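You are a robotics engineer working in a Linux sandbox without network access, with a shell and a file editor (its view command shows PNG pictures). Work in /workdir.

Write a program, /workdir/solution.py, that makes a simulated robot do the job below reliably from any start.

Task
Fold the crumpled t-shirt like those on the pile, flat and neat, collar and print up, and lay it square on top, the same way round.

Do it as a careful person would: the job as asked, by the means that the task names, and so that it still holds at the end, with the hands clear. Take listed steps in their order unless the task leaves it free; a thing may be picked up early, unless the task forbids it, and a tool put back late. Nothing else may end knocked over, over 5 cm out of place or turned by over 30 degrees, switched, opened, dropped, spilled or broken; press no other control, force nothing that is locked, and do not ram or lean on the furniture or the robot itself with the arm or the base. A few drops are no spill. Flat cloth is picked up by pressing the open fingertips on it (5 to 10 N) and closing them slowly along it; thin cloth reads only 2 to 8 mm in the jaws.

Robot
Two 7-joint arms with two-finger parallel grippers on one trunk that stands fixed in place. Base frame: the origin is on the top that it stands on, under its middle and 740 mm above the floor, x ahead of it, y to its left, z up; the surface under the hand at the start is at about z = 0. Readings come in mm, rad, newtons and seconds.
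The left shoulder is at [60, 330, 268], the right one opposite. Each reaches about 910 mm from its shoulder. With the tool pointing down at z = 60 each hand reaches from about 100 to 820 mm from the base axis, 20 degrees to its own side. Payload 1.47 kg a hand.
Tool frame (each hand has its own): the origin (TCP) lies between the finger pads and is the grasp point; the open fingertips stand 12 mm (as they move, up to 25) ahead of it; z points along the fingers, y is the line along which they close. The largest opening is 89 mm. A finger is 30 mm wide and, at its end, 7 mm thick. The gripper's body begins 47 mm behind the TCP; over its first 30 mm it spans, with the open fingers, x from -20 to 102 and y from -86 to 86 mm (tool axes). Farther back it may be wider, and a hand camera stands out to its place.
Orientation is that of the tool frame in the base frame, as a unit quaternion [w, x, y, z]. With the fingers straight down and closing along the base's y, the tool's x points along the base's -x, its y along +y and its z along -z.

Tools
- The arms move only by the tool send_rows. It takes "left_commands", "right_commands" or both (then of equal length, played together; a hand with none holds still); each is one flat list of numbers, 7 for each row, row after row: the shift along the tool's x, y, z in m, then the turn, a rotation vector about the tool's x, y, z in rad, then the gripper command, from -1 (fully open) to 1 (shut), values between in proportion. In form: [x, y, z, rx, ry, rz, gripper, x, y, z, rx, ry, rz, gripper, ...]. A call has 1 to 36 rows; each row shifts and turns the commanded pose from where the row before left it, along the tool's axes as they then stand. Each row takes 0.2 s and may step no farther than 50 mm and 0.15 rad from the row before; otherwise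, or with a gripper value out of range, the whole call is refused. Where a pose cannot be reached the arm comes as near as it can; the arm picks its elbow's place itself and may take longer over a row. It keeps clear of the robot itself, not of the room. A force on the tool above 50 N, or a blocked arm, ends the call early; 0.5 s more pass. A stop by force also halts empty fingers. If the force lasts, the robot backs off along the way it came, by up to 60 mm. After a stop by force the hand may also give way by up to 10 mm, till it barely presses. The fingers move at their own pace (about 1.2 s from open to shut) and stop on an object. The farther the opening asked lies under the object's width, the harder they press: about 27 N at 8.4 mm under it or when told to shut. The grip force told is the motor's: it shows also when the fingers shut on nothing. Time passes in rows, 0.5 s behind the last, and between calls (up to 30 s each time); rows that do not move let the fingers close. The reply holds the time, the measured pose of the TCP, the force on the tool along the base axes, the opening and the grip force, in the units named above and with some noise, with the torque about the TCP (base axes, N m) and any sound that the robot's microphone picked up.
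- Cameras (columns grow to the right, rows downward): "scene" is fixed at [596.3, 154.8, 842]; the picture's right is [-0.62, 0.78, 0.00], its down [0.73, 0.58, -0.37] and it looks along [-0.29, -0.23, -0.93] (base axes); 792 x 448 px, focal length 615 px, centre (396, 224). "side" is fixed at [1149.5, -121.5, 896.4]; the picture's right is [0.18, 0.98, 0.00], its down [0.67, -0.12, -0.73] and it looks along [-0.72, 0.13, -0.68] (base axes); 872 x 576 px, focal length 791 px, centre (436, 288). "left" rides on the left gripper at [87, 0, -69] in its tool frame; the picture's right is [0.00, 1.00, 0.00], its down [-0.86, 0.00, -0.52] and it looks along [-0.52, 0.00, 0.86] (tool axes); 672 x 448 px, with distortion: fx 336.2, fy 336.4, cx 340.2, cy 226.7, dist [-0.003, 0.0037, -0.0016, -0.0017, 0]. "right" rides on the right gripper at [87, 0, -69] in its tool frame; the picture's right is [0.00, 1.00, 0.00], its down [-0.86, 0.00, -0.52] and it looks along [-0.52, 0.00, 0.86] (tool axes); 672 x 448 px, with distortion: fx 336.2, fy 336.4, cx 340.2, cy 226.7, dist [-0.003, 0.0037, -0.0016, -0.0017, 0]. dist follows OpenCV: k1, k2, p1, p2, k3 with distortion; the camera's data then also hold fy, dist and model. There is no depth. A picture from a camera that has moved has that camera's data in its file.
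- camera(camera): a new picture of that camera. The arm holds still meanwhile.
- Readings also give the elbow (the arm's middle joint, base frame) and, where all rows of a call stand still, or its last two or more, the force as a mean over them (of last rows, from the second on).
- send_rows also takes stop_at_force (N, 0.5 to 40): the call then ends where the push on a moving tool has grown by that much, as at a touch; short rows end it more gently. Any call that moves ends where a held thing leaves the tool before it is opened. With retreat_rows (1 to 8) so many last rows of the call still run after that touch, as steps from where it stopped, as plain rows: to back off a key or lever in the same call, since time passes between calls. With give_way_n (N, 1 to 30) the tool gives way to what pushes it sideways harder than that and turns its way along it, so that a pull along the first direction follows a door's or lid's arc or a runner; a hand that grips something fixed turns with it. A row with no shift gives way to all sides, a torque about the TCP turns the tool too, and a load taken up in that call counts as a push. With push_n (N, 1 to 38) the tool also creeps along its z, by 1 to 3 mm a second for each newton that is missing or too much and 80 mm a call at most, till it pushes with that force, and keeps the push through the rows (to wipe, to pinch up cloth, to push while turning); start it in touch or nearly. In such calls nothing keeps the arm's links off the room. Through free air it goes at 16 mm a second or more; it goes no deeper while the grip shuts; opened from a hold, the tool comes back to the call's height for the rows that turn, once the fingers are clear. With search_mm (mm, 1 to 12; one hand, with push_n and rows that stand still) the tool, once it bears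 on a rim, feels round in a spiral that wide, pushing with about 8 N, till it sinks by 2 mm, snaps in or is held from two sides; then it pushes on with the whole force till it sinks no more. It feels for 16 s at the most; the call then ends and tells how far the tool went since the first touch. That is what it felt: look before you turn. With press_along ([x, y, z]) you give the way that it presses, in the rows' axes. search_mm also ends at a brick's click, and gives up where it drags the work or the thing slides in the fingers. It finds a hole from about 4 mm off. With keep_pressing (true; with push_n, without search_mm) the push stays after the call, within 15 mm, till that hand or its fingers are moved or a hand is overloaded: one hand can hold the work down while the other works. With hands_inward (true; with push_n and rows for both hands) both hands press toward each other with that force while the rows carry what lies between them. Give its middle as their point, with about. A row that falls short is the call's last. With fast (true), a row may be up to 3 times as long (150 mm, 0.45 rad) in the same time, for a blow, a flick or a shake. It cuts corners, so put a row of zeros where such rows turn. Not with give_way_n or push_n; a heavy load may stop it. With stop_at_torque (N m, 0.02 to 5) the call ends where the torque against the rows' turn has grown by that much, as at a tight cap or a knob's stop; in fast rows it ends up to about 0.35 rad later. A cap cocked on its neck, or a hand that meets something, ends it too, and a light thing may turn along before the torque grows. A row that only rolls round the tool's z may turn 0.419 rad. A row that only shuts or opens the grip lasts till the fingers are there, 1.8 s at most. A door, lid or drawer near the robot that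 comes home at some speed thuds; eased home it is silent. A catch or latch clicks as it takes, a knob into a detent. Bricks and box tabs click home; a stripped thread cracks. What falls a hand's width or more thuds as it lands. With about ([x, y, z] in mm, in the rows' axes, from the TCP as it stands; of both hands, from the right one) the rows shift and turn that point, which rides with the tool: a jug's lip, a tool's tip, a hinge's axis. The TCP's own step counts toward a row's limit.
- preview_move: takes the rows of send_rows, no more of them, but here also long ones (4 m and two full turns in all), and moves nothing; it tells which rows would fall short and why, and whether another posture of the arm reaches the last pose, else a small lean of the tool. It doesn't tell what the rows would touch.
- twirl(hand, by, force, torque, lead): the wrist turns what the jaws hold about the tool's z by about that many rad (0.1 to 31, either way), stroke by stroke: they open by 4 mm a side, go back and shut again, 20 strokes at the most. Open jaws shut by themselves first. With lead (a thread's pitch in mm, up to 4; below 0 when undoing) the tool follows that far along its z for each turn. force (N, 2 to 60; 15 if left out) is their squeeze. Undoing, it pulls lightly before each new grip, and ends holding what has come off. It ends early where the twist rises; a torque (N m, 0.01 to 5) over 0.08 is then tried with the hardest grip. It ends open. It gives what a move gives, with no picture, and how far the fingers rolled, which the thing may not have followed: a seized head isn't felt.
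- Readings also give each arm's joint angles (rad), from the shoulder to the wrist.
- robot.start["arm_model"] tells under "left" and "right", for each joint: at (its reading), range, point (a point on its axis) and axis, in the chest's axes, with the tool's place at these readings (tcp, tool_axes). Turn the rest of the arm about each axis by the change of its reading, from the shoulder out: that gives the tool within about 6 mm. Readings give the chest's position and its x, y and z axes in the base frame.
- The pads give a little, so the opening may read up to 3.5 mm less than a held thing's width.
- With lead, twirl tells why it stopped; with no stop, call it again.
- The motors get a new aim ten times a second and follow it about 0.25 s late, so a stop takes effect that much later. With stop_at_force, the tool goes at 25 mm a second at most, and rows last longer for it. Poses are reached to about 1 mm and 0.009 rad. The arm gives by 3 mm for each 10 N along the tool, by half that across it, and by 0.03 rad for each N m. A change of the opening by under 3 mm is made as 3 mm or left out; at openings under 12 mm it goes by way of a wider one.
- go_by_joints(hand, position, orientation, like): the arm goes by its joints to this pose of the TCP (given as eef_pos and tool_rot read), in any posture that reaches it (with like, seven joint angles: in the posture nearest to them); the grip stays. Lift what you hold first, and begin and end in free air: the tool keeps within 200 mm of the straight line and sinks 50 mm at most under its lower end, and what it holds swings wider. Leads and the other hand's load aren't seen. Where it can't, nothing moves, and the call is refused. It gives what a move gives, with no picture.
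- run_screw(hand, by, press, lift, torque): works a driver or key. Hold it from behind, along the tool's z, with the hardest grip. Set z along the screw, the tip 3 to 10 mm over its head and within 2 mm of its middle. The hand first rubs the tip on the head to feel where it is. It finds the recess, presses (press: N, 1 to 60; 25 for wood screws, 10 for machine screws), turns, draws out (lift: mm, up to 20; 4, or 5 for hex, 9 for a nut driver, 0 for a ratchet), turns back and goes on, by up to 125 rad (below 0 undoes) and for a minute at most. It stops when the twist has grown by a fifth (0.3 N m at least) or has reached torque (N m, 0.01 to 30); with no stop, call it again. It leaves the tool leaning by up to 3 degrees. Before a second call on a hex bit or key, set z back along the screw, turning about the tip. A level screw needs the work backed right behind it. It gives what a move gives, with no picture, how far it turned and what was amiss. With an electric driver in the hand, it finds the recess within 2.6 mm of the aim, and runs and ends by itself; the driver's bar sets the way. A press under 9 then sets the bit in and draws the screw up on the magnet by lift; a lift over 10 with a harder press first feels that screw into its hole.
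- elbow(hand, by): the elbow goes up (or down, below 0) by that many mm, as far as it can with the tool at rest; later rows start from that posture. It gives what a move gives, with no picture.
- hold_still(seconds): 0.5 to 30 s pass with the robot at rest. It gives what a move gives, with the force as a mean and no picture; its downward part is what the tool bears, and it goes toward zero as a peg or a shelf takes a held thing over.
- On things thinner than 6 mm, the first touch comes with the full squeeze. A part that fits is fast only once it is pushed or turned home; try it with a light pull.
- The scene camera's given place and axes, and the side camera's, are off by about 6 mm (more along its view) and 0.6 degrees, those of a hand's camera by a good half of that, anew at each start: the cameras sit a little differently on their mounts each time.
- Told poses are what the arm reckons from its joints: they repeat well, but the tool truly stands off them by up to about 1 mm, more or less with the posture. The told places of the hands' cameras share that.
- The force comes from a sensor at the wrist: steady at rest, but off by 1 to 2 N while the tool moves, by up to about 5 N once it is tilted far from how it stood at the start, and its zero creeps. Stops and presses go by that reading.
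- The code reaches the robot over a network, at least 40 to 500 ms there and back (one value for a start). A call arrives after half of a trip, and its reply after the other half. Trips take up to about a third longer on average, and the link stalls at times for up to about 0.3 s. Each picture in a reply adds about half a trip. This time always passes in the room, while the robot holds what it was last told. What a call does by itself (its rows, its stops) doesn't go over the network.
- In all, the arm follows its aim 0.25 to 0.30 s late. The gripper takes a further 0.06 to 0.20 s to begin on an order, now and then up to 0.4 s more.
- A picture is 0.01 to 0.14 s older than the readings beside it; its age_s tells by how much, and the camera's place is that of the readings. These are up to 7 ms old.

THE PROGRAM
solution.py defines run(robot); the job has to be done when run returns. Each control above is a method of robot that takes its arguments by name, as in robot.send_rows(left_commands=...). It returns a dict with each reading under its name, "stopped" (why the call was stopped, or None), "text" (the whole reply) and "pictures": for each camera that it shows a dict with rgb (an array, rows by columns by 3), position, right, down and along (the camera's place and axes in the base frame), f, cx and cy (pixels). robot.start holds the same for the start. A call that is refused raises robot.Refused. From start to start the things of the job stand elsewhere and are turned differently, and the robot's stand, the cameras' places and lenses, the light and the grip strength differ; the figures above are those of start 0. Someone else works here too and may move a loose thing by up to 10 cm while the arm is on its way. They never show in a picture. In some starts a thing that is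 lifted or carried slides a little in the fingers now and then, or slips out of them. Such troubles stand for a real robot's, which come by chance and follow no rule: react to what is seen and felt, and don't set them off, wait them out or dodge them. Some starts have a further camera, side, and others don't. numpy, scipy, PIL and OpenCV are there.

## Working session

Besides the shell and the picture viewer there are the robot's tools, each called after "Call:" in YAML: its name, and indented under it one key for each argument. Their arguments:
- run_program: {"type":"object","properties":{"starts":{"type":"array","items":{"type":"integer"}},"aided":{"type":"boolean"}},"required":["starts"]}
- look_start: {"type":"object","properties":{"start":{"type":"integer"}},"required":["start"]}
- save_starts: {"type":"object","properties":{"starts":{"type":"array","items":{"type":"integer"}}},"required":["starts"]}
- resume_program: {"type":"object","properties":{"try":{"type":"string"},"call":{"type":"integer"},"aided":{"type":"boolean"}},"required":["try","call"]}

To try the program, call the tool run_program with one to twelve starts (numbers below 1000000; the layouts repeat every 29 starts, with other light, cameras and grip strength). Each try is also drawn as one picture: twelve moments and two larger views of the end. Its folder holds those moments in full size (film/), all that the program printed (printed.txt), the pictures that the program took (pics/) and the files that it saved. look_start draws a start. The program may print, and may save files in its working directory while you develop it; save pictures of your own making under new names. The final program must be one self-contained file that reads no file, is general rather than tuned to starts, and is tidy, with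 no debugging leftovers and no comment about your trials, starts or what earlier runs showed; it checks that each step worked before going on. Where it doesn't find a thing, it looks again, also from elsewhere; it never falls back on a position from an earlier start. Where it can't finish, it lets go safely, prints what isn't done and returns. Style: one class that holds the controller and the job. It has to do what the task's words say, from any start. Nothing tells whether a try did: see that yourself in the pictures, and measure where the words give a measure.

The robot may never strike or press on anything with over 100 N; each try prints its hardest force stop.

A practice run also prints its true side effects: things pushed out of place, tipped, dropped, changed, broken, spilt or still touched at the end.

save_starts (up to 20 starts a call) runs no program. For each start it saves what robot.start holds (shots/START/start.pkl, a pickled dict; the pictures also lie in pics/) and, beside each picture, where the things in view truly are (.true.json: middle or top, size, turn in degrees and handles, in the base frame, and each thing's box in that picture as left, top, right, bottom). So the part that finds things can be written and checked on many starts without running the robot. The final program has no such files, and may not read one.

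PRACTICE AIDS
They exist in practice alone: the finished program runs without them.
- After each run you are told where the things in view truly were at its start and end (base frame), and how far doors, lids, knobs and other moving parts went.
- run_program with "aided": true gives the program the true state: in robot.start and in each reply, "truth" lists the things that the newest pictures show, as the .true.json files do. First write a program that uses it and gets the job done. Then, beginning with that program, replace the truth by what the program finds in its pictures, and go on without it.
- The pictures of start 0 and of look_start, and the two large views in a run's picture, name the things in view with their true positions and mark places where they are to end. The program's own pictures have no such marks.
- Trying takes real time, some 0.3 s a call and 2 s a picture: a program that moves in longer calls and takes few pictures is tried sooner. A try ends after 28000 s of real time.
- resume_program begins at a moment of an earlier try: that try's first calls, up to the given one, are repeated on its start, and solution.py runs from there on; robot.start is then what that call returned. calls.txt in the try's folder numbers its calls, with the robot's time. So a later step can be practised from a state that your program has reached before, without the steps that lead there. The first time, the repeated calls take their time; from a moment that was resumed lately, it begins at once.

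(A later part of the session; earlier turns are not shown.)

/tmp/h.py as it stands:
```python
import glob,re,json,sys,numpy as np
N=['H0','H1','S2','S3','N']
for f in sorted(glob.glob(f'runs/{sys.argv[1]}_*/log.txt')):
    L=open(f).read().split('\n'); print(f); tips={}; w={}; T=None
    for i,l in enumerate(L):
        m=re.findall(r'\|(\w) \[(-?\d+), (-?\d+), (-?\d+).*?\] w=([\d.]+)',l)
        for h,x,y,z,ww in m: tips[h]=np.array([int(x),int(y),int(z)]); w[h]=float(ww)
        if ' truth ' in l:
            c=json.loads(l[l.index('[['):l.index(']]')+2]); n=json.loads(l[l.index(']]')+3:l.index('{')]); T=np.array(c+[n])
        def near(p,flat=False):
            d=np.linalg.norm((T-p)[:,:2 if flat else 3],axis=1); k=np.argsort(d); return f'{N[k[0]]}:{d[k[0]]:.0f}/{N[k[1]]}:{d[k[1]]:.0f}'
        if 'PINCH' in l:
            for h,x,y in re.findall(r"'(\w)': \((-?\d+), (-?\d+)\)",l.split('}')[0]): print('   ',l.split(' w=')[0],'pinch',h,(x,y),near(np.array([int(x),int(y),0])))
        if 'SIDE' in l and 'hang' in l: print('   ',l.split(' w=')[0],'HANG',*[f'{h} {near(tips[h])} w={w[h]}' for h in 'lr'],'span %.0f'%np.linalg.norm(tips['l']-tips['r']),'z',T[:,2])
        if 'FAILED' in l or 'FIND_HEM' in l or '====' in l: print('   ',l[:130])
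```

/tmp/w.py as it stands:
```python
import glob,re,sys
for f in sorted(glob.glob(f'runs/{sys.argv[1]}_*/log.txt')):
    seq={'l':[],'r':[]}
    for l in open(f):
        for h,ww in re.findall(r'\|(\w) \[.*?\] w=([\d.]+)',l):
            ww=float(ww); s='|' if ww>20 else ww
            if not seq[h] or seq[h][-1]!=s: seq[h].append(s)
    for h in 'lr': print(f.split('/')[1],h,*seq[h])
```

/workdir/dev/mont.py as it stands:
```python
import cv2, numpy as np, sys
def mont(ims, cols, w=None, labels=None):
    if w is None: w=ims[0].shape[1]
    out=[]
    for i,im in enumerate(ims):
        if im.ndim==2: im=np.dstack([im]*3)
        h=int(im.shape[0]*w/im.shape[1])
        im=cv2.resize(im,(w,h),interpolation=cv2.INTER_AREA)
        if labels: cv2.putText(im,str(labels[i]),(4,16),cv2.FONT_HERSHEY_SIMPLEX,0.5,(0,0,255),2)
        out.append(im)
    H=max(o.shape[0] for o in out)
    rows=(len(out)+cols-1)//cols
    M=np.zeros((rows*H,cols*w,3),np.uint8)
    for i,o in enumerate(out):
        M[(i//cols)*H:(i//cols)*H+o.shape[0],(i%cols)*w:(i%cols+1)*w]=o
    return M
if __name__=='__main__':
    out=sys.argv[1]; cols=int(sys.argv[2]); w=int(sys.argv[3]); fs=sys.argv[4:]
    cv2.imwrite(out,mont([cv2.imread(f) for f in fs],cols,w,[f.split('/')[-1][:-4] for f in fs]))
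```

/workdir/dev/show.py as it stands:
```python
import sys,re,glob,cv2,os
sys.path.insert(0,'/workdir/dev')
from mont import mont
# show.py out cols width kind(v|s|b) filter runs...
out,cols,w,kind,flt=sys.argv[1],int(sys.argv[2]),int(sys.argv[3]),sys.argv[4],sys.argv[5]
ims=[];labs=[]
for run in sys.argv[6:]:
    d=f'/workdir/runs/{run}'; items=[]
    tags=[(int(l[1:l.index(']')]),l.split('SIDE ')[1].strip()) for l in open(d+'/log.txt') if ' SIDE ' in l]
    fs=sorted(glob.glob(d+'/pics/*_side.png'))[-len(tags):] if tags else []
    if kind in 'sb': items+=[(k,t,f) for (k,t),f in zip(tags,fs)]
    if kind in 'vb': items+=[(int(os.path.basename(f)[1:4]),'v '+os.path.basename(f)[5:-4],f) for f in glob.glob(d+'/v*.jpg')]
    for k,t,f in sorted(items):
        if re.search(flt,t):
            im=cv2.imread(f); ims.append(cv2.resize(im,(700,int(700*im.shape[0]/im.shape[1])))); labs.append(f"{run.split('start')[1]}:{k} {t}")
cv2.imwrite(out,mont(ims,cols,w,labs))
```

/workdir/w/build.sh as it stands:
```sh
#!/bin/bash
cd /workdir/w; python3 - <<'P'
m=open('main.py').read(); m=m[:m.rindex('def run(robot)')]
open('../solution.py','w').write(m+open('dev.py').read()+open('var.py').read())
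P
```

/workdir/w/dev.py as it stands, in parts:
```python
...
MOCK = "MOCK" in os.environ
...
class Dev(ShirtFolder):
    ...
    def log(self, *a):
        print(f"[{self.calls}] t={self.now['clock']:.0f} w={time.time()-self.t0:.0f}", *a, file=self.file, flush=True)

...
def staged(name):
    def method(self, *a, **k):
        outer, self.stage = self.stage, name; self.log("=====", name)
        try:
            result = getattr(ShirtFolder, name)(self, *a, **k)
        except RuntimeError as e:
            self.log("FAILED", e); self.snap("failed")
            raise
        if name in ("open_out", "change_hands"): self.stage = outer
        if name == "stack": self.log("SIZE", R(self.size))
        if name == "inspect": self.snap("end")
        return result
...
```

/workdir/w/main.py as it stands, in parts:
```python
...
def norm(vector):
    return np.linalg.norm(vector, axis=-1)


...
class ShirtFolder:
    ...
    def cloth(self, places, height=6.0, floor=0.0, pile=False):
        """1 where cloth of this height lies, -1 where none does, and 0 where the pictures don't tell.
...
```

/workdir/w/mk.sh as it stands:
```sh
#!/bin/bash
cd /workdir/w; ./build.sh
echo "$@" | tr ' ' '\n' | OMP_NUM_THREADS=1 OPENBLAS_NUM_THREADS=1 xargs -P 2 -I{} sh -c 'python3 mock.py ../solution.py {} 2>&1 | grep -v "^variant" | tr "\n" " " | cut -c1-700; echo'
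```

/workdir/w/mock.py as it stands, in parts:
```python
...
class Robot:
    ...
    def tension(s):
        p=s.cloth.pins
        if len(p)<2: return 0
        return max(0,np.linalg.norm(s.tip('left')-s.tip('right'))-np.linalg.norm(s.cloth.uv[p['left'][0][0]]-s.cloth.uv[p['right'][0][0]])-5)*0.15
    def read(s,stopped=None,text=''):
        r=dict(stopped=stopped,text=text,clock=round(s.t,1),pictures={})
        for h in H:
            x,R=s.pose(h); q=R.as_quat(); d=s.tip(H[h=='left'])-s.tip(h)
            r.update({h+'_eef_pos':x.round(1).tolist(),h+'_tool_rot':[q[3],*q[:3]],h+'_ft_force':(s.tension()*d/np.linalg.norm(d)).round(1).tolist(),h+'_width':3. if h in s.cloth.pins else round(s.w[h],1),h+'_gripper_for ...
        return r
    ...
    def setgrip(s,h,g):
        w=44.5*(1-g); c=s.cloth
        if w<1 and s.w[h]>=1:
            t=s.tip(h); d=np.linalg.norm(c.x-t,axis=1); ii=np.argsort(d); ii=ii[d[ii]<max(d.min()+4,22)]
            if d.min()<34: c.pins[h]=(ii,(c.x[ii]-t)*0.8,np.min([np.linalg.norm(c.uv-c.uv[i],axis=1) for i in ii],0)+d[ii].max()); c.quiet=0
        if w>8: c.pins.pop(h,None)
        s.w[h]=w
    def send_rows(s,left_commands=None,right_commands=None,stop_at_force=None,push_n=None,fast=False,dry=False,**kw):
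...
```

```bash
cd /workdir; python3 /tmp/h.py 012 2>&1 | cut -c1-250 | tail -n +120; python3 dev/show.py /tmp/a.png 6 330 b "." 012_start23 012_start2
```

```text
    [34] t=104 HANG l S3:106/N:199 w=7.2 r H1:25/H0:409 w=3.2 span 724 z [227 518 159 442 360]
    [39] t=113 w=1398    FIND_HEM None
    [39] t=113 pinch r ('410', '159') S2:41/H0:162
    [45] t=139 HANG l S3:112/N:220 w=4.0 r S2:24/N:331 w=3.6 span 526 z [  2  11 514 453 489]
    [50] t=149 w=1729    FIND_HEM [[(287, 157), '-1.5deg'], 227.5]
    [50] t=149 pinch l ('302', '99') H1:160/H0:238
    [56] t=170 HANG l H1:181/H0:274 w=3.6 r S2:26/N:267 w=3.6 span 548 z [263 360 512   3 276]
    [61] t=179 w=2023    FIND_HEM None
    [61] t=179 pinch r ('320', '215') S3:19/H0:270
    [63] t=192 w=2131 FAILED the hem doesn't come to lie flat
    [64] t=192 w=2134 ===== recover
runs/012_start25/log.txt
    [0] t=0 w=0 ===== survey
    [4] t=8 w=13 ===== open_out
    [10] t=26 pinch r ('487', '-209') S2:8/N:147
    [17] t=51 pinch l ('634', '-67') H0:19/S3:185
    [23] t=73 HANG l H0:17/H1:416 w=4.0 r S2:6/N:352 w=4.0 span 746 z [545 252 533  94 223]
    [28] t=84 w=1090    FIND_HEM None
    [28] t=84 w=1090 FAILED the shirt is not in sight
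    [29] t=84 w=1096 ===== recover
runs/012_start5/log.txt
    [0] t=0 w=0 ===== survey
    [4] t=7 w=12 ===== open_out
    [10] t=23 pinch r ('394', '-130') H1:15/H0:66
    [17] t=47 pinch l ('351', '-37') N:70/S3:87
    [23] t=69 HANG l N:50/S3:257 w=4.4 r H1:23/H0:406 w=2.8 span 673 z [170 542 225 281 488]
    [28] t=79 w=1018    FIND_HEM None
    [28] t=79 pinch l ('437', '-3') H0:22/S2:196
    [34] t=94 HANG l H0:20/H1:431 w=4.0 r H1:39/H0:457 w=2.4 span 460 z [532 547   1  32   3]
    [39] t=104 w=1287    FIND_HEM None
    [39] t=104 pinch r ('317', '93') N:106/S2:153
    [45] t=126 HANG l H0:20/H1:408 w=3.6 r N:169/S2:220 w=3.2 span 596 z [533 209 326 204 379]
    [50] t=137 w=1609    FIND_HEM None
    [50] t=137 pinch l ('466', '124') S3:15/H1:107
    [56] t=151 HANG l S3:12/N:351 w=5.2 r N:187/S2:221 w=3.2 span 447 z [ 97  41 314 531 399]
    [61] t=161 w=1831    FIND_HEM None
    [61] t=161 pinch r ('338', '205') H0:83/H1:259
    [63] t=172 w=1927 FAILED the hem doesn't come to lie flat
    [64] t=172 w=1930 ===== recover
runs/012_start6/log.txt
    [0] t=0 w=0 ===== survey
    [4] t=8 w=12 ===== open_out
    [10] t=25 pinch r ('451', '-98') H1:19/H0:89
    [17] t=50 pinch l ('517', '20') S3:97/N:198
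    [23] t=72 HANG l S3:91/N:217 w=5.3 r H1:23/H0:416 w=4.3 span 718 z [223 513 161 445 339]
    [28] t=82 w=1031    FIND_HEM None
    [28] t=82 pinch l ('413', '132') S2:20/H0:122
    [34] t=103 HANG l S2:15/N:330 w=3.6 r H1:24/H0:420 w=4.3 span 504 z [118 512 533  50 207]
    [39] t=113 w=1320    FIND_HEM [[(341, 181), '2.2deg'], 241.0]
    [39] t=113 pinch r ('346', '373') N:94/S3:185
    [45] t=128 HANG l S2:15/N:358 w=4.0 r N:93/S3:267 w=4.0 span 446 z [  2  36 532 274 515]
    [50] t=138 w=1547    FIND_HEM None
    [50] t=138 pinch l ('299', '265') H1:121/H0:249
    [56] t=159 HANG l H1:152/H0:253 w=5.9 r N:84/S3:255 w=4.0 span 578 z [283 386 178 286 514]
    [61] t=169 w=1823    FIND_HEM None
    [61] t=169 pinch r ('503', '98') S2:10/S3:140
    [63] t=177 w=1894 FAILED the hem doesn't come to lie flat
    [64] t=177 w=1897 ===== recover
runs/012_start7/log.txt
    [0] t=0 w=0 ===== survey
    [4] t=7 w=12 ===== open_out
    [10] t=27 pinch r ('384', '-84') H1:7/S3:101
    [17] t=48 pinch l ('498', '23') S3:28/N:212
    [23] t=73 HANG l S3:21/N:333 w=4.0 r H1:32/H0:392 w=3.6 span 743 z [276 507  90 520 238]
    [28] t=83 w=1301    FIND_HEM None
    [28] t=83 pinch l ('334', '62') S2:20/H0:220
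    [34] t=104 HANG l S2:12/N:344 w=3.6 r H1:33/H0:376 w=3.1 span 536 z [162 508 533  12 192]
    [39] t=113 w=1702    FIND_HEM None
    [39] t=113 pinch r ('311', '202') S3:131/N:257
    [43] t=133 w=1921 FAILED the cloth left the right hand
    [44] t=133 w=1925 ===== recover
```

View /tmp/a.png

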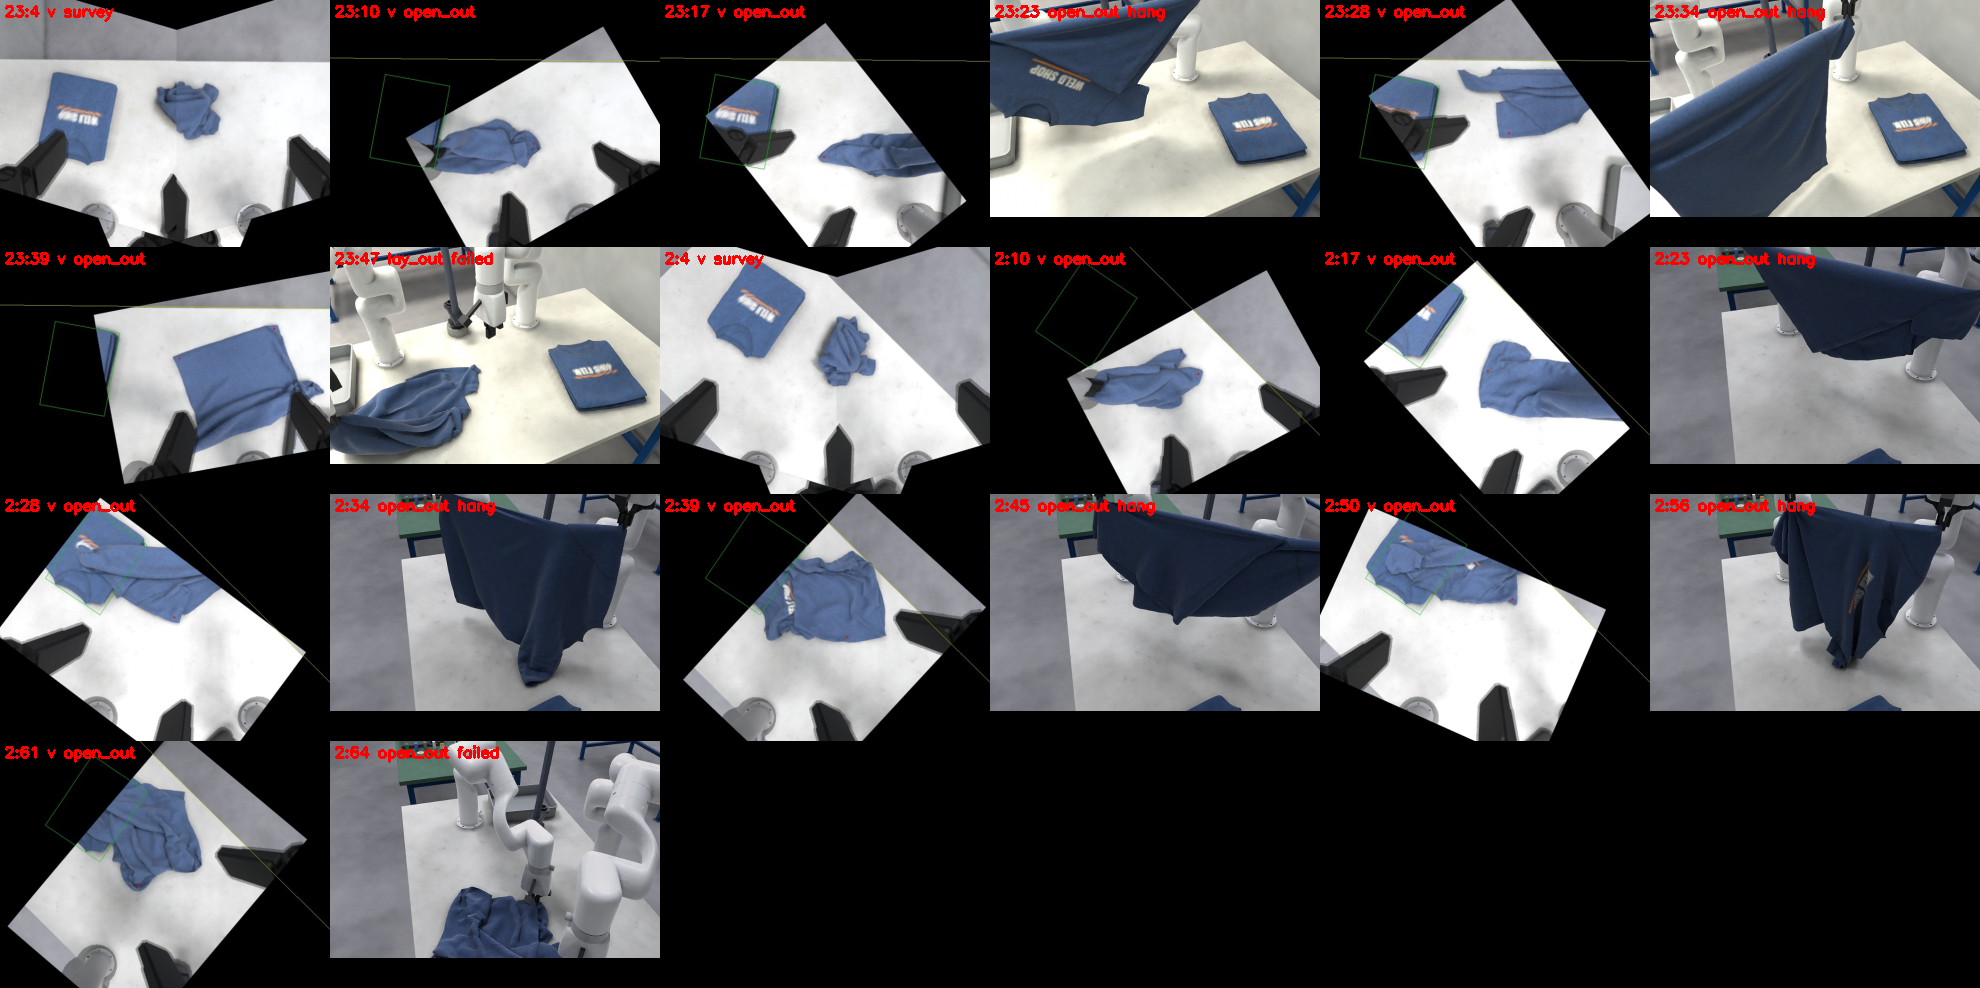

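```bash
cd /workdir; grep -o '^\[[0-9]*\] t=[0-9]* w=[0-9]*' runs/012_start14/log.txt | uniq | awk 'NR%6==0' | tr '\n' ';'; echo; grep -o '^\[[0-9]*\] t=[0-9]* w=[0-9]*' runs/010_start42/log.txt | uniq | awk 'NR%8==0' | tr '\n' ';'; echo; sed -n '/^\[42\]/,$p' runs/012_start23/log.txt | cut -c1-330
```

```text
[4] t=7 w=13;[10] t=28 w=324;[16] t=52 w=683;[21] t=67 w=885;[27] t=87 w=1062;[33] t=112 w=1413;[39] t=132 w=1621;[44] t=146 w=1749;[49] t=155 w=1970;[55] t=176 w=2273;[61] t=195 w=2420;[67] t=210 w=2532;[73] t=227 w=2703;
[7] t=20 w=185;[15] t=43 w=535;[23] t=68 w=875;[31] t=88 w=1251;[39] t=112 w=1637;[47] t=128 w=1822;[55] t=158 w=2151;[63] t=180 w=2330;[71] t=194 w=2524;[78] t=212 w=2656;[86] t=226 w=2769;[94] t=245 w=2977;[102] t=262 w=3132;[110] t=280 w=3203;[118] t=293 w=3326;
[42] t=114 w=1322      send  |l [136, -65, 160, -39, 0, 0] w=59.6 F=[-0.1, 0.1, 0.0] q=[0.5, -0.3, 0.8, 2.4, 0.2, 1.0, 0.5] |r [422, -265, 436, 10, 31, 6] w=88.4 F=[-0.3, 0.1, -0.1] q=[0.3, -0.8, -0.1, 2.2, -0.1, 1.1, 0.1]
[42] t=114 w=1322 ===== lay_out
[42] t=114 w=1323    PLAN [np.float64(40.7), [(480, -126), '14.0deg']]
[42] t=114 w=1323    PLAN [np.float64(89.3), [(432, -282), '-172.0deg']]
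[42] t=114 w=1323 PINCH {'l': (525, -12), 'r': (652, -414)} [np.float64(-72.0), {'l': (140, 18), 'r': (247, -413)}] {}
[43] t=117 w=1328      send  |l [525, -12, 16, -72, 0, 0] w=41.6 F=[-0.3, -0.5, 0.1] q=[0.3, 0.6, 0.4, 1.8, -0.3, 0.8, -0.4] |r [653, -414, 16, -72, 0, 0] w=41.6 F=[-0.3, 0.0, 0.5] q=[0.0, 0.7, -0.2, 1.7, 0.2, 0.8, 1.0]
[44] t=127 w=1406      send  |l [526, -14, 3, -72, 0, 0] w=7.6 F=[-1.6, 0.1, 7.6] q=[0.3, 0.7, 0.4, 1.8, -0.4, 0.8, -0.4] |r [655, -414, 3, -72, 0, 0] w=7.6 F=[-1.6, -0.2, 7.7] q=[0.0, 0.7, -0.2, 1.7, 0.2, 0.8, 1.0]
[45] t=130 w=1430      send  |l [439, -41, 293, -72, 0, 0] w=7.2 F=[0.0, 0.0, -0.2] q=[0.3, 0.2, 0.6, 1.6, -0.1, 1.4, -0.4] |r [569, -442, 296, -72, 0, 0] w=4.0 F=[-0.3, 0.1, 0.3] q=[0.1, 0.2, -0.3, 1.6, 0.0, 1.4, 1.0]
[46] t=132 w=1446      send stopped in row 2 (left hand): the held thing left the tool; the comman |l [428, -6, 294, -72, 0, 0] w=0.0 F=[0.1, -0.3, -0.1] q=[0.2, 0.1, 0.6, 1.7, -0.0, 1.4, -0.5] |r [581, -476, 294, -72, 0, 0] w=4.0 F=[0.2, 0.0, -0.5] q=[0.0, 0.2, -0.3, 1.5, 0.1, 1.4, 0.9]
[46] t=132 w=1446 FAILED the cloth left the left hand
[47] t=132 w=1448    truth [[474, -183, 35], [589, -494, 308], [369, -625, 8], [271, -16, 11]] [284, -313, 4] {'centre': [420.0, -328.0, 43.0], 'corners': [[264.0, -13.0, 24.0], [367.0, -643.0, 3.0], [592.0, -501.0, 286.0], [292.0, 3.0, 6.0]], 'top_z': 315.0, 'lies_open': 0.44}
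[47] t=132 w=1448 SIDE lay_out failed
[47] t=132 w=1448 ===== recover
[48] t=134 w=1461      send  |l [428, -5, 294, -72, 0, 0] w=88.7 F=[0.1, 0.0, 0.2] q=[0.2, 0.1, 0.6, 1.7, -0.0, 1.4, -0.5] |r [581, -476, 294, -72, 0, 0] w=4.0 F=[0.0, -0.1, 0.0] q=[0.0, 0.2, -0.3, 1.5, 0.1, 1.4, 0.9]
```

```bash
cd /workdir; python3 /tmp/w.py 012 | cut -c1-260; python3 /tmp/w.py 010 | cut -c1-260
```

```text
012_start0 l | 8.8 8.3 | 3.5 |
012_start0 r | 8.8 5.1 5.6 5.1
012_start13 l | 10.8 10.4
012_start13 r |
012_start14 l | 7.1 6.4 6.0 | 8.4 0.0 | 7.6 4.1 | 8.0 4.3 4.8 4.3 | 8.8 2.8
012_start14 r | 4.1 3.6 4.3 4.1 3.6 4.1 | 8.8 4.1 4.3 4.1 4.3 | 8.8 |
012_start17 l | 10.0 9.6 | 7.6 4.0 4.4 |
012_start17 r | 7.2 6.4
012_start2 l | 6.0 4.8 | 3.6 | 3.6 | 7.6 5.6 4.8 4.3 4.1
012_start2 r | 2.8 2.4 | 4.1 2.8 | 8.0 |
012_start21 l | 7.1 6.8 | 6.5 3.7 | 4.1 | 7.1 3.1 3.7 3.1
012_start21 r | 5.1 3.1 | 7.1 2.0 | 5.1 |
012_start23 l | 8.5 7.9 | 3.6 | 7.2 3.6 | 7.6 7.2 0.0 |
012_start23 r | 3.6 3.2 3.6 3.2 3.6 | 7.6 4.0
012_start24 l | 4.8 | 6.5 5.5 6.1 5.5 | 8.4 7.2 6.8 4.0 | 7.2 3.6
012_start24 r | 4.0 3.2 | 6.1 3.6 | 7.6 |
012_start25 l | 8.4 7.9 | 4.3 4.0 4.3 4.0 |
012_start25 r | 4.0 3.6 4.0 3.6
012_start5 l | 6.0 5.6 | 4.4 4.0 4.4 4.0 | 3.6 4.0 3.6 | 4.8 5.6 5.2 4.4
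012_start5 r | 2.8 2.4 2.8 2.4 | 8.8 3.2 | 2.4 |
012_start6 l | 6.3 5.3 | 5.3 | 3.6 4.0 3.6 4.0 | 8.9 8.2 5.9
012_start6 r | 8.9 4.3 | 5.0 4.0 | 4.3 |
012_start7 l | 7.2 6.5 | 6.8 3.6 4.0 | 5.2 3.6 4.0 3.6
012_start7 r | 4.0 3.6 3.1 | 8.8 6.8 0.0 |
010_start0 l | 8.8 8.3 8.0 | 8.8 5.1 | 2.4 1.9 | 3.2 2.9 | 8.8 3.5 | 2.4 | 2.4 |
010_start0 r | 4.5 | 3.5 | 3.5 | 3.5 3.2 |
010_start13 l | 8.5 5.2 4.8 |
010_start13 r | 6.8 6.4 6.0 | 2.3 2.0 2.3 |
010_start17 l | 11.6 10.8 | 6.8 6.4 0.0 | 5.2 4.8 | 4.0 | 4.4 4.0
010_start17 r | 3.6 3.2 | 8.0 7.6 4.8 5.6
010_start23 l | 8.8 8.5 | 7.6 4.0 3.6
010_start23 r | 4.0 3.6 3.2 | 6.8 6.5 5.9 0.0
010_start26 l | 7.9 7.6 | 5.9 4.9 5.2 4.9 4.3 | 3.6 3.2 | 5.2 4.9 |
010_start26 r | 6.8 6.5 | 3.6 | 3.6 | 3.6 3.2 |
010_start29 l |
010_start29 r |
010_start42 l | 10.3 9.9 | 6.4 4.4 4.0 | 5.3 3.3 | 1.5 | 5.5 1.5 | 7.3 5.9 5.5 5.9 | 0.0 | 3.5 |
010_start42 r | 7.7 3.5 | 7.3 3.5 | 5.5 2.9 | 4.8 2.4 | 5.5 2.4 | 4.8 2.0 |
010_start46 l | 10.0 9.6 9.2 | 4.0 3.6 | 2.8 | 7.6 3.2 | 2.8 | 2.8 | 0.0 | 2.8 2.4 |
010_start46 r | 6.0 3.6 3.2 | 7.6 6.8 4.4 | 2.8 | 3.2 | 4.0 3.6 | 8.0 4.0 |
010_start52 l | 9.5 9.2 | 8.1 5.3 4.8 5.3 4.8 | 5.9 5.3 | 3.6 | 3.6 | 6.7 6.4 5.9 | 7.6 6.4 |
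010_start52 r | 3.9 3.6 | 3.9 3.6 | 3.6 | 3.9 3.6 | 3.6 | 6.4 4.5 |
010_start55 l | 8.8 8.5 | 7.6 4.9 4.0 3.6 | 7.6 7.2 | 4.9 4.0 | 7.6 7.2 6.8 | 8.5 7.6 |
010_start55 r | 7.2 4.0 3.6 | 4.0 | 4.9 | 4.0 | 4.0 |
010_start58 l | 8.5 8.2 | 4.1 | 8.2 4.8 4.4 | 4.1 3.7 | 2.7 | 4.1 | 6.1 5.4 | 0.0 | 0.0 | 4.1 3.7 4.1 |
010_start58 r | 4.4 4.1 | 3.7 | 3.7 | 3.1 2.7 | 3.7 |
010_start81 l | 10.5 9.6 | 4.7 4.3 4.0 4.3 4.0 | 2.5 | 2.8 | 8.1 3.7 | 8.1 2.5 |
010_start81 r | 6.8 2.5 2.8 2.5 | 7.1 6.8 6.5 | 2.5 1.9 | 1.6 | 2.5 |
```

```bash
cd /workdir/w; python3 - <<'E'
s=open('mock.py').read()
s=s.replace("""ii=ii[d[ii]<max(d.min()+4,22)]
""","""ii=ii[d[ii]<max(d.min()+4,22)]
            if getattr(s,'single',True):
                k=ii[np.argmax(np.linalg.norm(c.uv[ii]-[0,330],axis=1))]; ii=np.r_[k,ii[(np.linalg.norm(c.uv[ii]-c.uv[k],axis=1)<45)&(ii!=k)]]
""")
s=s.replace("-s.cloth.uv[p['right'][0][0]])-5)*0.15","-s.cloth.uv[p['right'][0][0]])+20)*0.15")
open('mock.py','w').write(s)
s=open('dev.py').read()
s=s.replace("""        outer, self.stage = self.stage, name; self.log("=====", name)
""","""        outer, self.stage = self.stage, name; self.log("=====", name)
        if MOCK: self.robot.single = name not in ("tuck", "stack")
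""")
open('dev.py','w').write(s)
E
./mk.sh 0 13 17 2 15 6; for n in 0 13 17 2 15 6; do echo "#### $n"; grep -E "HELD|STRETCH|FAILED|=====" mock/$n/log.txt | cut -c1-200; done
```

```text
Starting over: the shirt doesn't come to lie with its print up clock 137.8 stage recover None == 0 t=138 u -837..-183 v -348..216 short [] 

Starting over: the corners of the hem are not found clock 144.2 stage recover None == 13 t=144 u -456..96 v -167..330 short [] 

Starting over: the shirt doesn't come to lie with its print up clock 137.6 stage recover None == 17 t=138 u -789..-160 v -349..211 short [] 

Starting over: the corners of the hem are not found clock 143.8 stage recover None == 2 t=144 u -465..74 v -390..56 short [] 

Starting over: the shirt doesn't come to lie with its print up clock 133.2 stage recover None == 15 t=133 u -639..-28 v -277..170 short [] 

Starting over: the shirt doesn't come to lie with its print up clock 133.6 stage recover None == 6 t=134 u -523..116 v -278..285 short [] 

#### 0
[0] t=0 w=0 ===== survey
[4] t=6 w=2 ===== lay_out
[4] t=6 w=2 ===== open_out
[12] t=25 w=4    HELD {'left': [[204, 0]], 'right': [[238, 505]]}
[19] t=43 w=7    HELD {'right': [[238, 505]], 'left': [[-204, 0], [-204, 36]]}
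[21] t=49 w=8    STRETCH 683.8
[30] t=64 w=10    HELD {'right': [[238, 505]], 'left': [[-322, 505]]}
[32] t=69 w=10    STRETCH 592.1
[43] t=86 w=12    HELD {'left': [[-238, 0], [-204, 0]], 'right': [[204, 0]]}
[45] t=90 w=13    STRETCH 455.2
[49] t=97 w=15 ===== change_hands
[58] t=122 w=17    HELD {'left': [[170, 36]], 'right': [[-204, 36]]}
[60] t=129 w=18    STRETCH 455.1
[64] t=136 w=20 FAILED the shirt doesn't come to lie with its print up
[64] t=136 w=20 ===== recover
#### 13
[0] t=0 w=0 ===== survey
[7] t=9 w=3 ===== lay_out
[7] t=9 w=3 ===== open_out
[18] t=30 w=6    HELD {'left': [[-204, 36]], 'right': [[-280, 577]]}
[25] t=48 w=9    HELD {'right': [[-280, 577]], 'left': [[136, 0]]}
[27] t=54 w=9    STRETCH 729.9
[36] t=69 w=11    HELD {'right': [[-280, 577]], 'left': [[238, 541]]}
[38] t=74 w=12    STRETCH 546.4
[47] t=92 w=15    HELD {'right': [[-280, 577]], 'left': [[-238, 36], [-204, 36]]}
[49] t=96 w=15    STRETCH 546.4
[58] t=116 w=18    HELD {'right': [[-280, 577]], 'left': [[238, 613]]}
[60] t=122 w=19    STRETCH 546.3
[69] t=142 w=22    HELD {'right': [[-280, 577]], 'left': [[-204, 72]]}
[69] t=142 w=22 FAILED the corners of the hem are not found
[69] t=142 w=22 FAILED the corners of the hem are not found
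[69] t=142 w=22 ===== recover
#### 17
[0] t=0 w=0 ===== survey
[4] t=6 w=2 ===== lay_out
[4] t=6 w=2 ===== open_out
[12] t=25 w=4    HELD {'left': [[-136, 72]], 'right': [[-238, 577]]}
[19] t=44 w=7    HELD {'right': [[-238, 577]], 'left': [[238, 0], [238, 36]]}
[21] t=50 w=8    STRETCH 729.9
[30] t=65 w=10    HELD {'right': [[-238, 577]], 'left': [[-238, 36]]}
[32] t=69 w=11    STRETCH 546.4
[41] t=89 w=14    HELD {'right': [[-238, 577]], 'left': [[204, 577]]}
[43] t=95 w=15    STRETCH 455.1
[47] t=102 w=17 ===== change_hands
[56] t=124 w=19    HELD {'left': [[-280, 541]], 'right': [[170, 613]]}
[58] t=128 w=20    STRETCH 500.5
[62] t=136 w=21 FAILED the shirt doesn't come to lie with its print up
[62] t=136 w=21 ===== recover
#### 2
[0] t=0 w=0 ===== survey
[4] t=6 w=2 ===== lay_out
[4] t=6 w=2 ===== open_out
[12] t=25 w=4    HELD {'left': [[204, 72]], 'right': [[170, 613]]}
[19] t=43 w=7    HELD {'right': [[170, 613]], 'left': [[-102, 0], [-102, 36]]}
[21] t=48 w=8    STRETCH 683.8
[30] t=64 w=10    HELD {'right': [[170, 613]], 'left': [[-322, 505]]}
[32] t=68 w=11    STRETCH 546.3
[41] t=88 w=14    HELD {'right': [[170, 613]], 'left': [[238, 72]]}
[43] t=94 w=14    STRETCH 546.3
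[52] t=115 w=17    HELD {'right': [[170, 613]], 'left': [[-365, 505]]}
[54] t=121 w=18    STRETCH 546.3
[63] t=142 w=21    HELD {'right': [[170, 613]], 'left': [[238, 72], [204, 72]]}
[63] t=142 w=21 FAILED the corners of the hem are not found
[63] t=142 w=21 FAILED the corners of the hem are not found
[63] t=142 w=21 ===== recover
#### 15
[0] t=0 w=0 ===== survey
[4] t=6 w=2 ===== lay_out
[4] t=6 w=2 ===== open_out
[12] t=25 w=4    HELD {'left': [[-68, 685]], 'right': [[238, 252]]}
[19] t=42 w=6    HELD {'right': [[238, 252]], 'left': [[-238, 613]]}
[21] t=47 w=7    STRETCH 637.9
[30] t=64 w=9    HELD {'right': [[238, 252]], 'left': [[-204, 36]]}
[32] t=68 w=10    STRETCH 500.5
[41] t=86 w=12    HELD {'right': [[238, 252]], 'left': [[68, 649], [34, 649]]}
[43] t=90 w=13    STRETCH 455.0
[47] t=97 w=15 ===== change_hands
[56] t=119 w=17    HELD {'left': [[204, 216]], 'right': [[-68, 685]]}
[58] t=124 w=18    STRETCH 546.3
[62] t=131 w=19 FAILED the shirt doesn't come to lie with its print up
[62] t=131 w=19 ===== recover
#### 6
[0] t=0 w=0 ===== survey
[4] t=6 w=2 ===== lay_out
[4] t=6 w=2 ===== open_out
[12] t=26 w=5    HELD {'left': [[-322, 541]], 'right': [[-170, 36]]}
[19] t=43 w=7    HELD {'right': [[-170, 36]], 'left': [[322, 505]]}
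[21] t=48 w=8    STRETCH 683.9
[30] t=64 w=10    HELD {'right': [[-170, 36]], 'left': [[-280, 541]]}
[32] t=69 w=11    STRETCH 546.5
[41] t=87 w=13    HELD {'right': [[-170, 36]], 'left': [[204, 36]]}
[43] t=91 w=14    STRETCH 455.2
[47] t=98 w=15 ===== change_hands
[56] t=120 w=18    HELD {'left': [[-204, 0]], 'right': [[204, 72]]}
[58] t=124 w=18    STRETCH 455.2
[62] t=132 w=20 FAILED the shirt doesn't come to lie with its print up
[62] t=132 w=20 ===== recover
```

```bash
cd /workdir; python3 dev/mont.py /tmp/a.png 6 320 w/mock/0/v0[2-9]*.jpg w/mock/6/v0[2-9]*.jpg w/mock/13/v0[3-9]*.jpg; sed -n '/^\[43\]/,$p' w/mock/0/log.txt | cut -c1-250
```

```text
[43] t=86 w=12      send  |l [714, 182, 3, 43, 0, 0] w=3.0 F=[0.0, -1.7, -0.0] q=[0.2, 0.9, -0.0, 1.2, 0.0, 1.0, 1.0] |r [715, -251, 3, -51, 0, 0] w=3.0 F=[-0.0, 1.7, 0.0] q=[0.1, 0.9, -0.0, 1.3, 0.0, 0.9, 1.0]
[43] t=86 w=12    HELD {'left': [[-238, 0], [-204, 0]], 'right': [[204, 0]]}
[44] t=89 w=13      send  |l [420, 205, 560, -19, 8, -3] w=3.0 F=[0.0, -0.0, -0.0] q=[0.3, -0.1, 0.0, 1.1, 0.0, 2.0, -0.0] |r [420, -205, 560, 19, 8, 3] w=3.0 F=[-0.0, 0.0, 0.0] q=[0.3, -0.1, 0.1, 1.1, 0.0, 2.0, -0.0]
[45] t=90 w=13      send force |l [420, 228, 560, -19, 7, -3] w=3.0 F=[0.0, -5.0, 0.0] q=[0.3, -0.1, 0.0, 1.1, 0.0, 2.0, -0.1] |r [420, -228, 560, 19, 7, 3] w=3.0 F=[-0.0, 5.0, -0.0] q=[0.3, -0.1, 0.0, 1.1, 0.0, 2.0, -0.1]
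[45] t=90 w=13    STRETCH 455.2
[45] t=90 w=13    PLAN [41.2, [(480, -126), '14.0deg']]
[46] t=93 w=13      send  |l [678, 153, 695, -5, 60, -17] w=3.0 F=[0.8, -3.4, 0.0] q=[0.3, 0.1, 0.0, 1.1, -0.0, 0.9, 0.2] |r [786, -279, 695, 33, 76, 5] w=3.0 F=[-0.8, 3.4, -0.0] q=[0.1, 0.3, -0.0, 1.1, 0.0, 0.5, -0.5]
[46] t=93 w=13 GAP -9
[47] t=97 w=14      send  |l [213, 37, 250, -5, 34, 8] w=3.0 F=[0.8, -3.4, 0.0] q=[1.0, -0.6, 0.5, 2.5, -0.4, 1.2, 1.4] |r [320, -395, 250, 33, 16, 13] w=3.0 F=[-0.8, 3.4, -0.0] q=[-0.2, -1.0, -0.3, 2.7, 0.1, 1.2, -1.0]
[49] t=97 w=15    PRINTS []
[49] t=97 w=15 ===== change_hands
[49] t=97 w=15    PLAN [199.5, [(342, -114), '-90.0deg']]
[49] t=97 w=15    PLAN [21.4, [(336, -156), '-108.0deg']]
[49] t=97 w=15 GAP 5
[50] t=103 w=16      send  |l [252, 134, 690, 53, 23, -24] w=3.0 F=[0.0, -0.0, -0.0] q=[0.8, -0.4, -0.0, 1.1, -0.0, 1.9, 1.7] |r [575, 29, 690, 91, 48, 34] w=3.0 F=[-0.0, 0.0, 0.0] q=[0.6, 0.1, 0.0, 1.1, -0.0, 1.0, -1.0]
[50] t=103 w=16 GAP 16
[51] t=108 w=16      send  |l [174, -103, 18, 53, 9, 27] w=3.0 F=[0.0, -0.0, 0.0] q=[1.3, 0.6, 0.1, 1.8, -0.3, 1.2, 2.5] |r [498, -209, 18, 91, 9, 27] w=3.0 F=[-0.0, 0.0, -0.0] q=[0.2, 0.2, -0.0, 2.4, 1.1, 0.5, -2.4]
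[52] t=109 w=16      send  |l [174, -103, 18, 53, 9, 27] w=34.0 F=[0.0, -0.0, -0.0] q=[1.3, 0.6, 0.1, 1.8, -0.3, 1.2, 2.5] |r [498, -209, 18, 91, 9, 27] w=34.0 F=[-0.0, 0.0, 0.0] q=[0.2, 0.2, -0.0, 2.4, 1.1, 0.5, -2.4]
[53] t=110 w=16      send  |l [184, -75, 108, 53, 9, 27] w=34.0 F=[0.0, -0.0, 0.0] q=[1.3, 0.3, 0.1, 1.9, -0.3, 1.4, 2.4] |r [507, -180, 108, 91, 9, 27] w=34.0 F=[-0.0, 0.0, -0.0] q=[0.3, 0.0, -0.1, 2.4, 0.8, 0.6, -2.0]
[54] t=113 w=16      send  |l [272, 71, 435, -51, 20, -24] w=89.0 F=[0.0, -0.0, -0.0] q=[1.2, -0.9, -0.2, 2.3, -0.2, 1.2, 0.2] |r [319, -307, 435, 5, 22, 2] w=89.0 F=[-0.0, 0.0, 0.0] q=[-0.1, -1.0, 0.1, 2.2, 0.1, 1.5, -0.1]
[56] t=113 w=17    CORNER [(505, -164), 101.7]
[56] t=113 w=17    CORNER [(158, -63), 26.6]
[56] t=113 w=17 PINCH {'l': (505, -164), 'r': (158, -63)} [{'l': 101.7, 'r': 26.6}] {}
[57] t=120 w=17      send  |l [504, -163, 16, -78, 0, 0] w=42.0 F=[-0.0, 0.0, -0.0] q=[0.8, 0.9, 0.0, 1.3, -0.0, 1.0, -0.5] |r [158, -63, 16, 207, 0, 0] w=42.0 F=[0.0, -0.0, 0.0] q=[1.3, -0.2, -0.1, 2.9, -0.0, 0.4, -2.4]
[58] t=122 w=17      send  |l [505, -162, 3, -78, 0, 0] w=3.0 F=[-0.9, 0.3, -0.0] q=[0.8, 0.9, 0.0, 1.3, -0.0, 1.0, -0.5] |r [158, -63, 3, 207, 0, 0] w=3.0 F=[0.9, -0.3, 0.0] q=[1.2, -0.1, -0.0, 2.9, -0.0, 0.4, -2.4]
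[58] t=122 w=17    HELD {'left': [[170, 36]], 'right': [[-204, 36]]}
[59] t=128 w=18      send  |l [420, 205, 560, -19, 8, -3] w=3.0 F=[0.0, -8.4, 0.0] q=[0.4, -0.1, -0.1, 1.1, -0.0, 2.0, 0.0] |r [420, -205, 560, 19, 8, 3] w=3.0 F=[-0.0, 8.4, -0.0] q=[0.3, -0.1, -0.0, 1.1, -0.0, 2.0, 0.0]
[60] t=129 w=18      send force |l [419, 228, 560, -19, 7, -3] w=3.0 F=[0.0, -15.2, 0.0] q=[0.4, -0.1, -0.1, 1.1, -0.0, 2.0, -0.1] |r [420, -228, 560, 19, 7, 3] w=3.0 F=[-0.0, 15.2, -0.0] q=[0.3, -0.1, -0.0, 1.1, 0.0, 2.0, -0.1]
[60] t=129 w=18    STRETCH 455.1
[61] t=132 w=19      send  |l [678, 153, 695, -5, 60, -17] w=3.0 F=[3.3, -13.2, 0.0] q=[0.3, 0.1, -0.0, 1.1, 0.0, 0.9, 0.2] |r [786, -279, 695, 33, 76, 5] w=3.0 F=[-3.3, 13.2, -0.0] q=[0.1, 0.3, -0.0, 1.1, 0.0, 0.5, -0.5]
[61] t=132 w=19 GAP -9
[62] t=136 w=19      send  |l [213, 37, 250, -5, 34, 8] w=3.0 F=[3.3, -13.3, 0.0] q=[1.0, -0.6, 0.5, 2.5, -0.4, 1.2, 1.4] |r [320, -395, 250, 33, 16, 13] w=3.0 F=[-3.3, 13.3, -0.0] q=[-0.2, -1.0, -0.3, 2.7, 0.1, 1.2, -1.0]
[64] t=136 w=20    PRINTS []
[64] t=136 w=20 FAILED the shirt doesn't come to lie with its print up
[64] t=136 w=20 ===== recover
[65] t=137 w=20      send  |l [213, 37, 250, -5, 34, 8] w=3.0 F=[0.0, -0.0, 0.0] q=[1.0, -0.6, 0.5, 2.5, -0.4, 1.2, 1.4] |r [320, -395, 250, 33, 17, 13] w=89.0 F=[-0.0, 0.0, -0.0] q=[-0.2, -1.0, -0.2, 2.7, 0.1, 1.2, -1.0]
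[65] t=137 w=20 GAP -9
[66] t=138 w=20      send  |l [213, 37, 250, -5, 34, 8] w=3.0 F=[0.0, -0.0, 0.0] q=[1.0, -0.5, 0.4, 2.5, -0.4, 1.2, 1.5] |r [320, -395, 250, 33, 17, 13] w=89.0 F=[-0.0, 0.0, -0.0] q=[-0.2, -1.0, -0.2, 2.7, 0.1, 1.2, -1.0]
```

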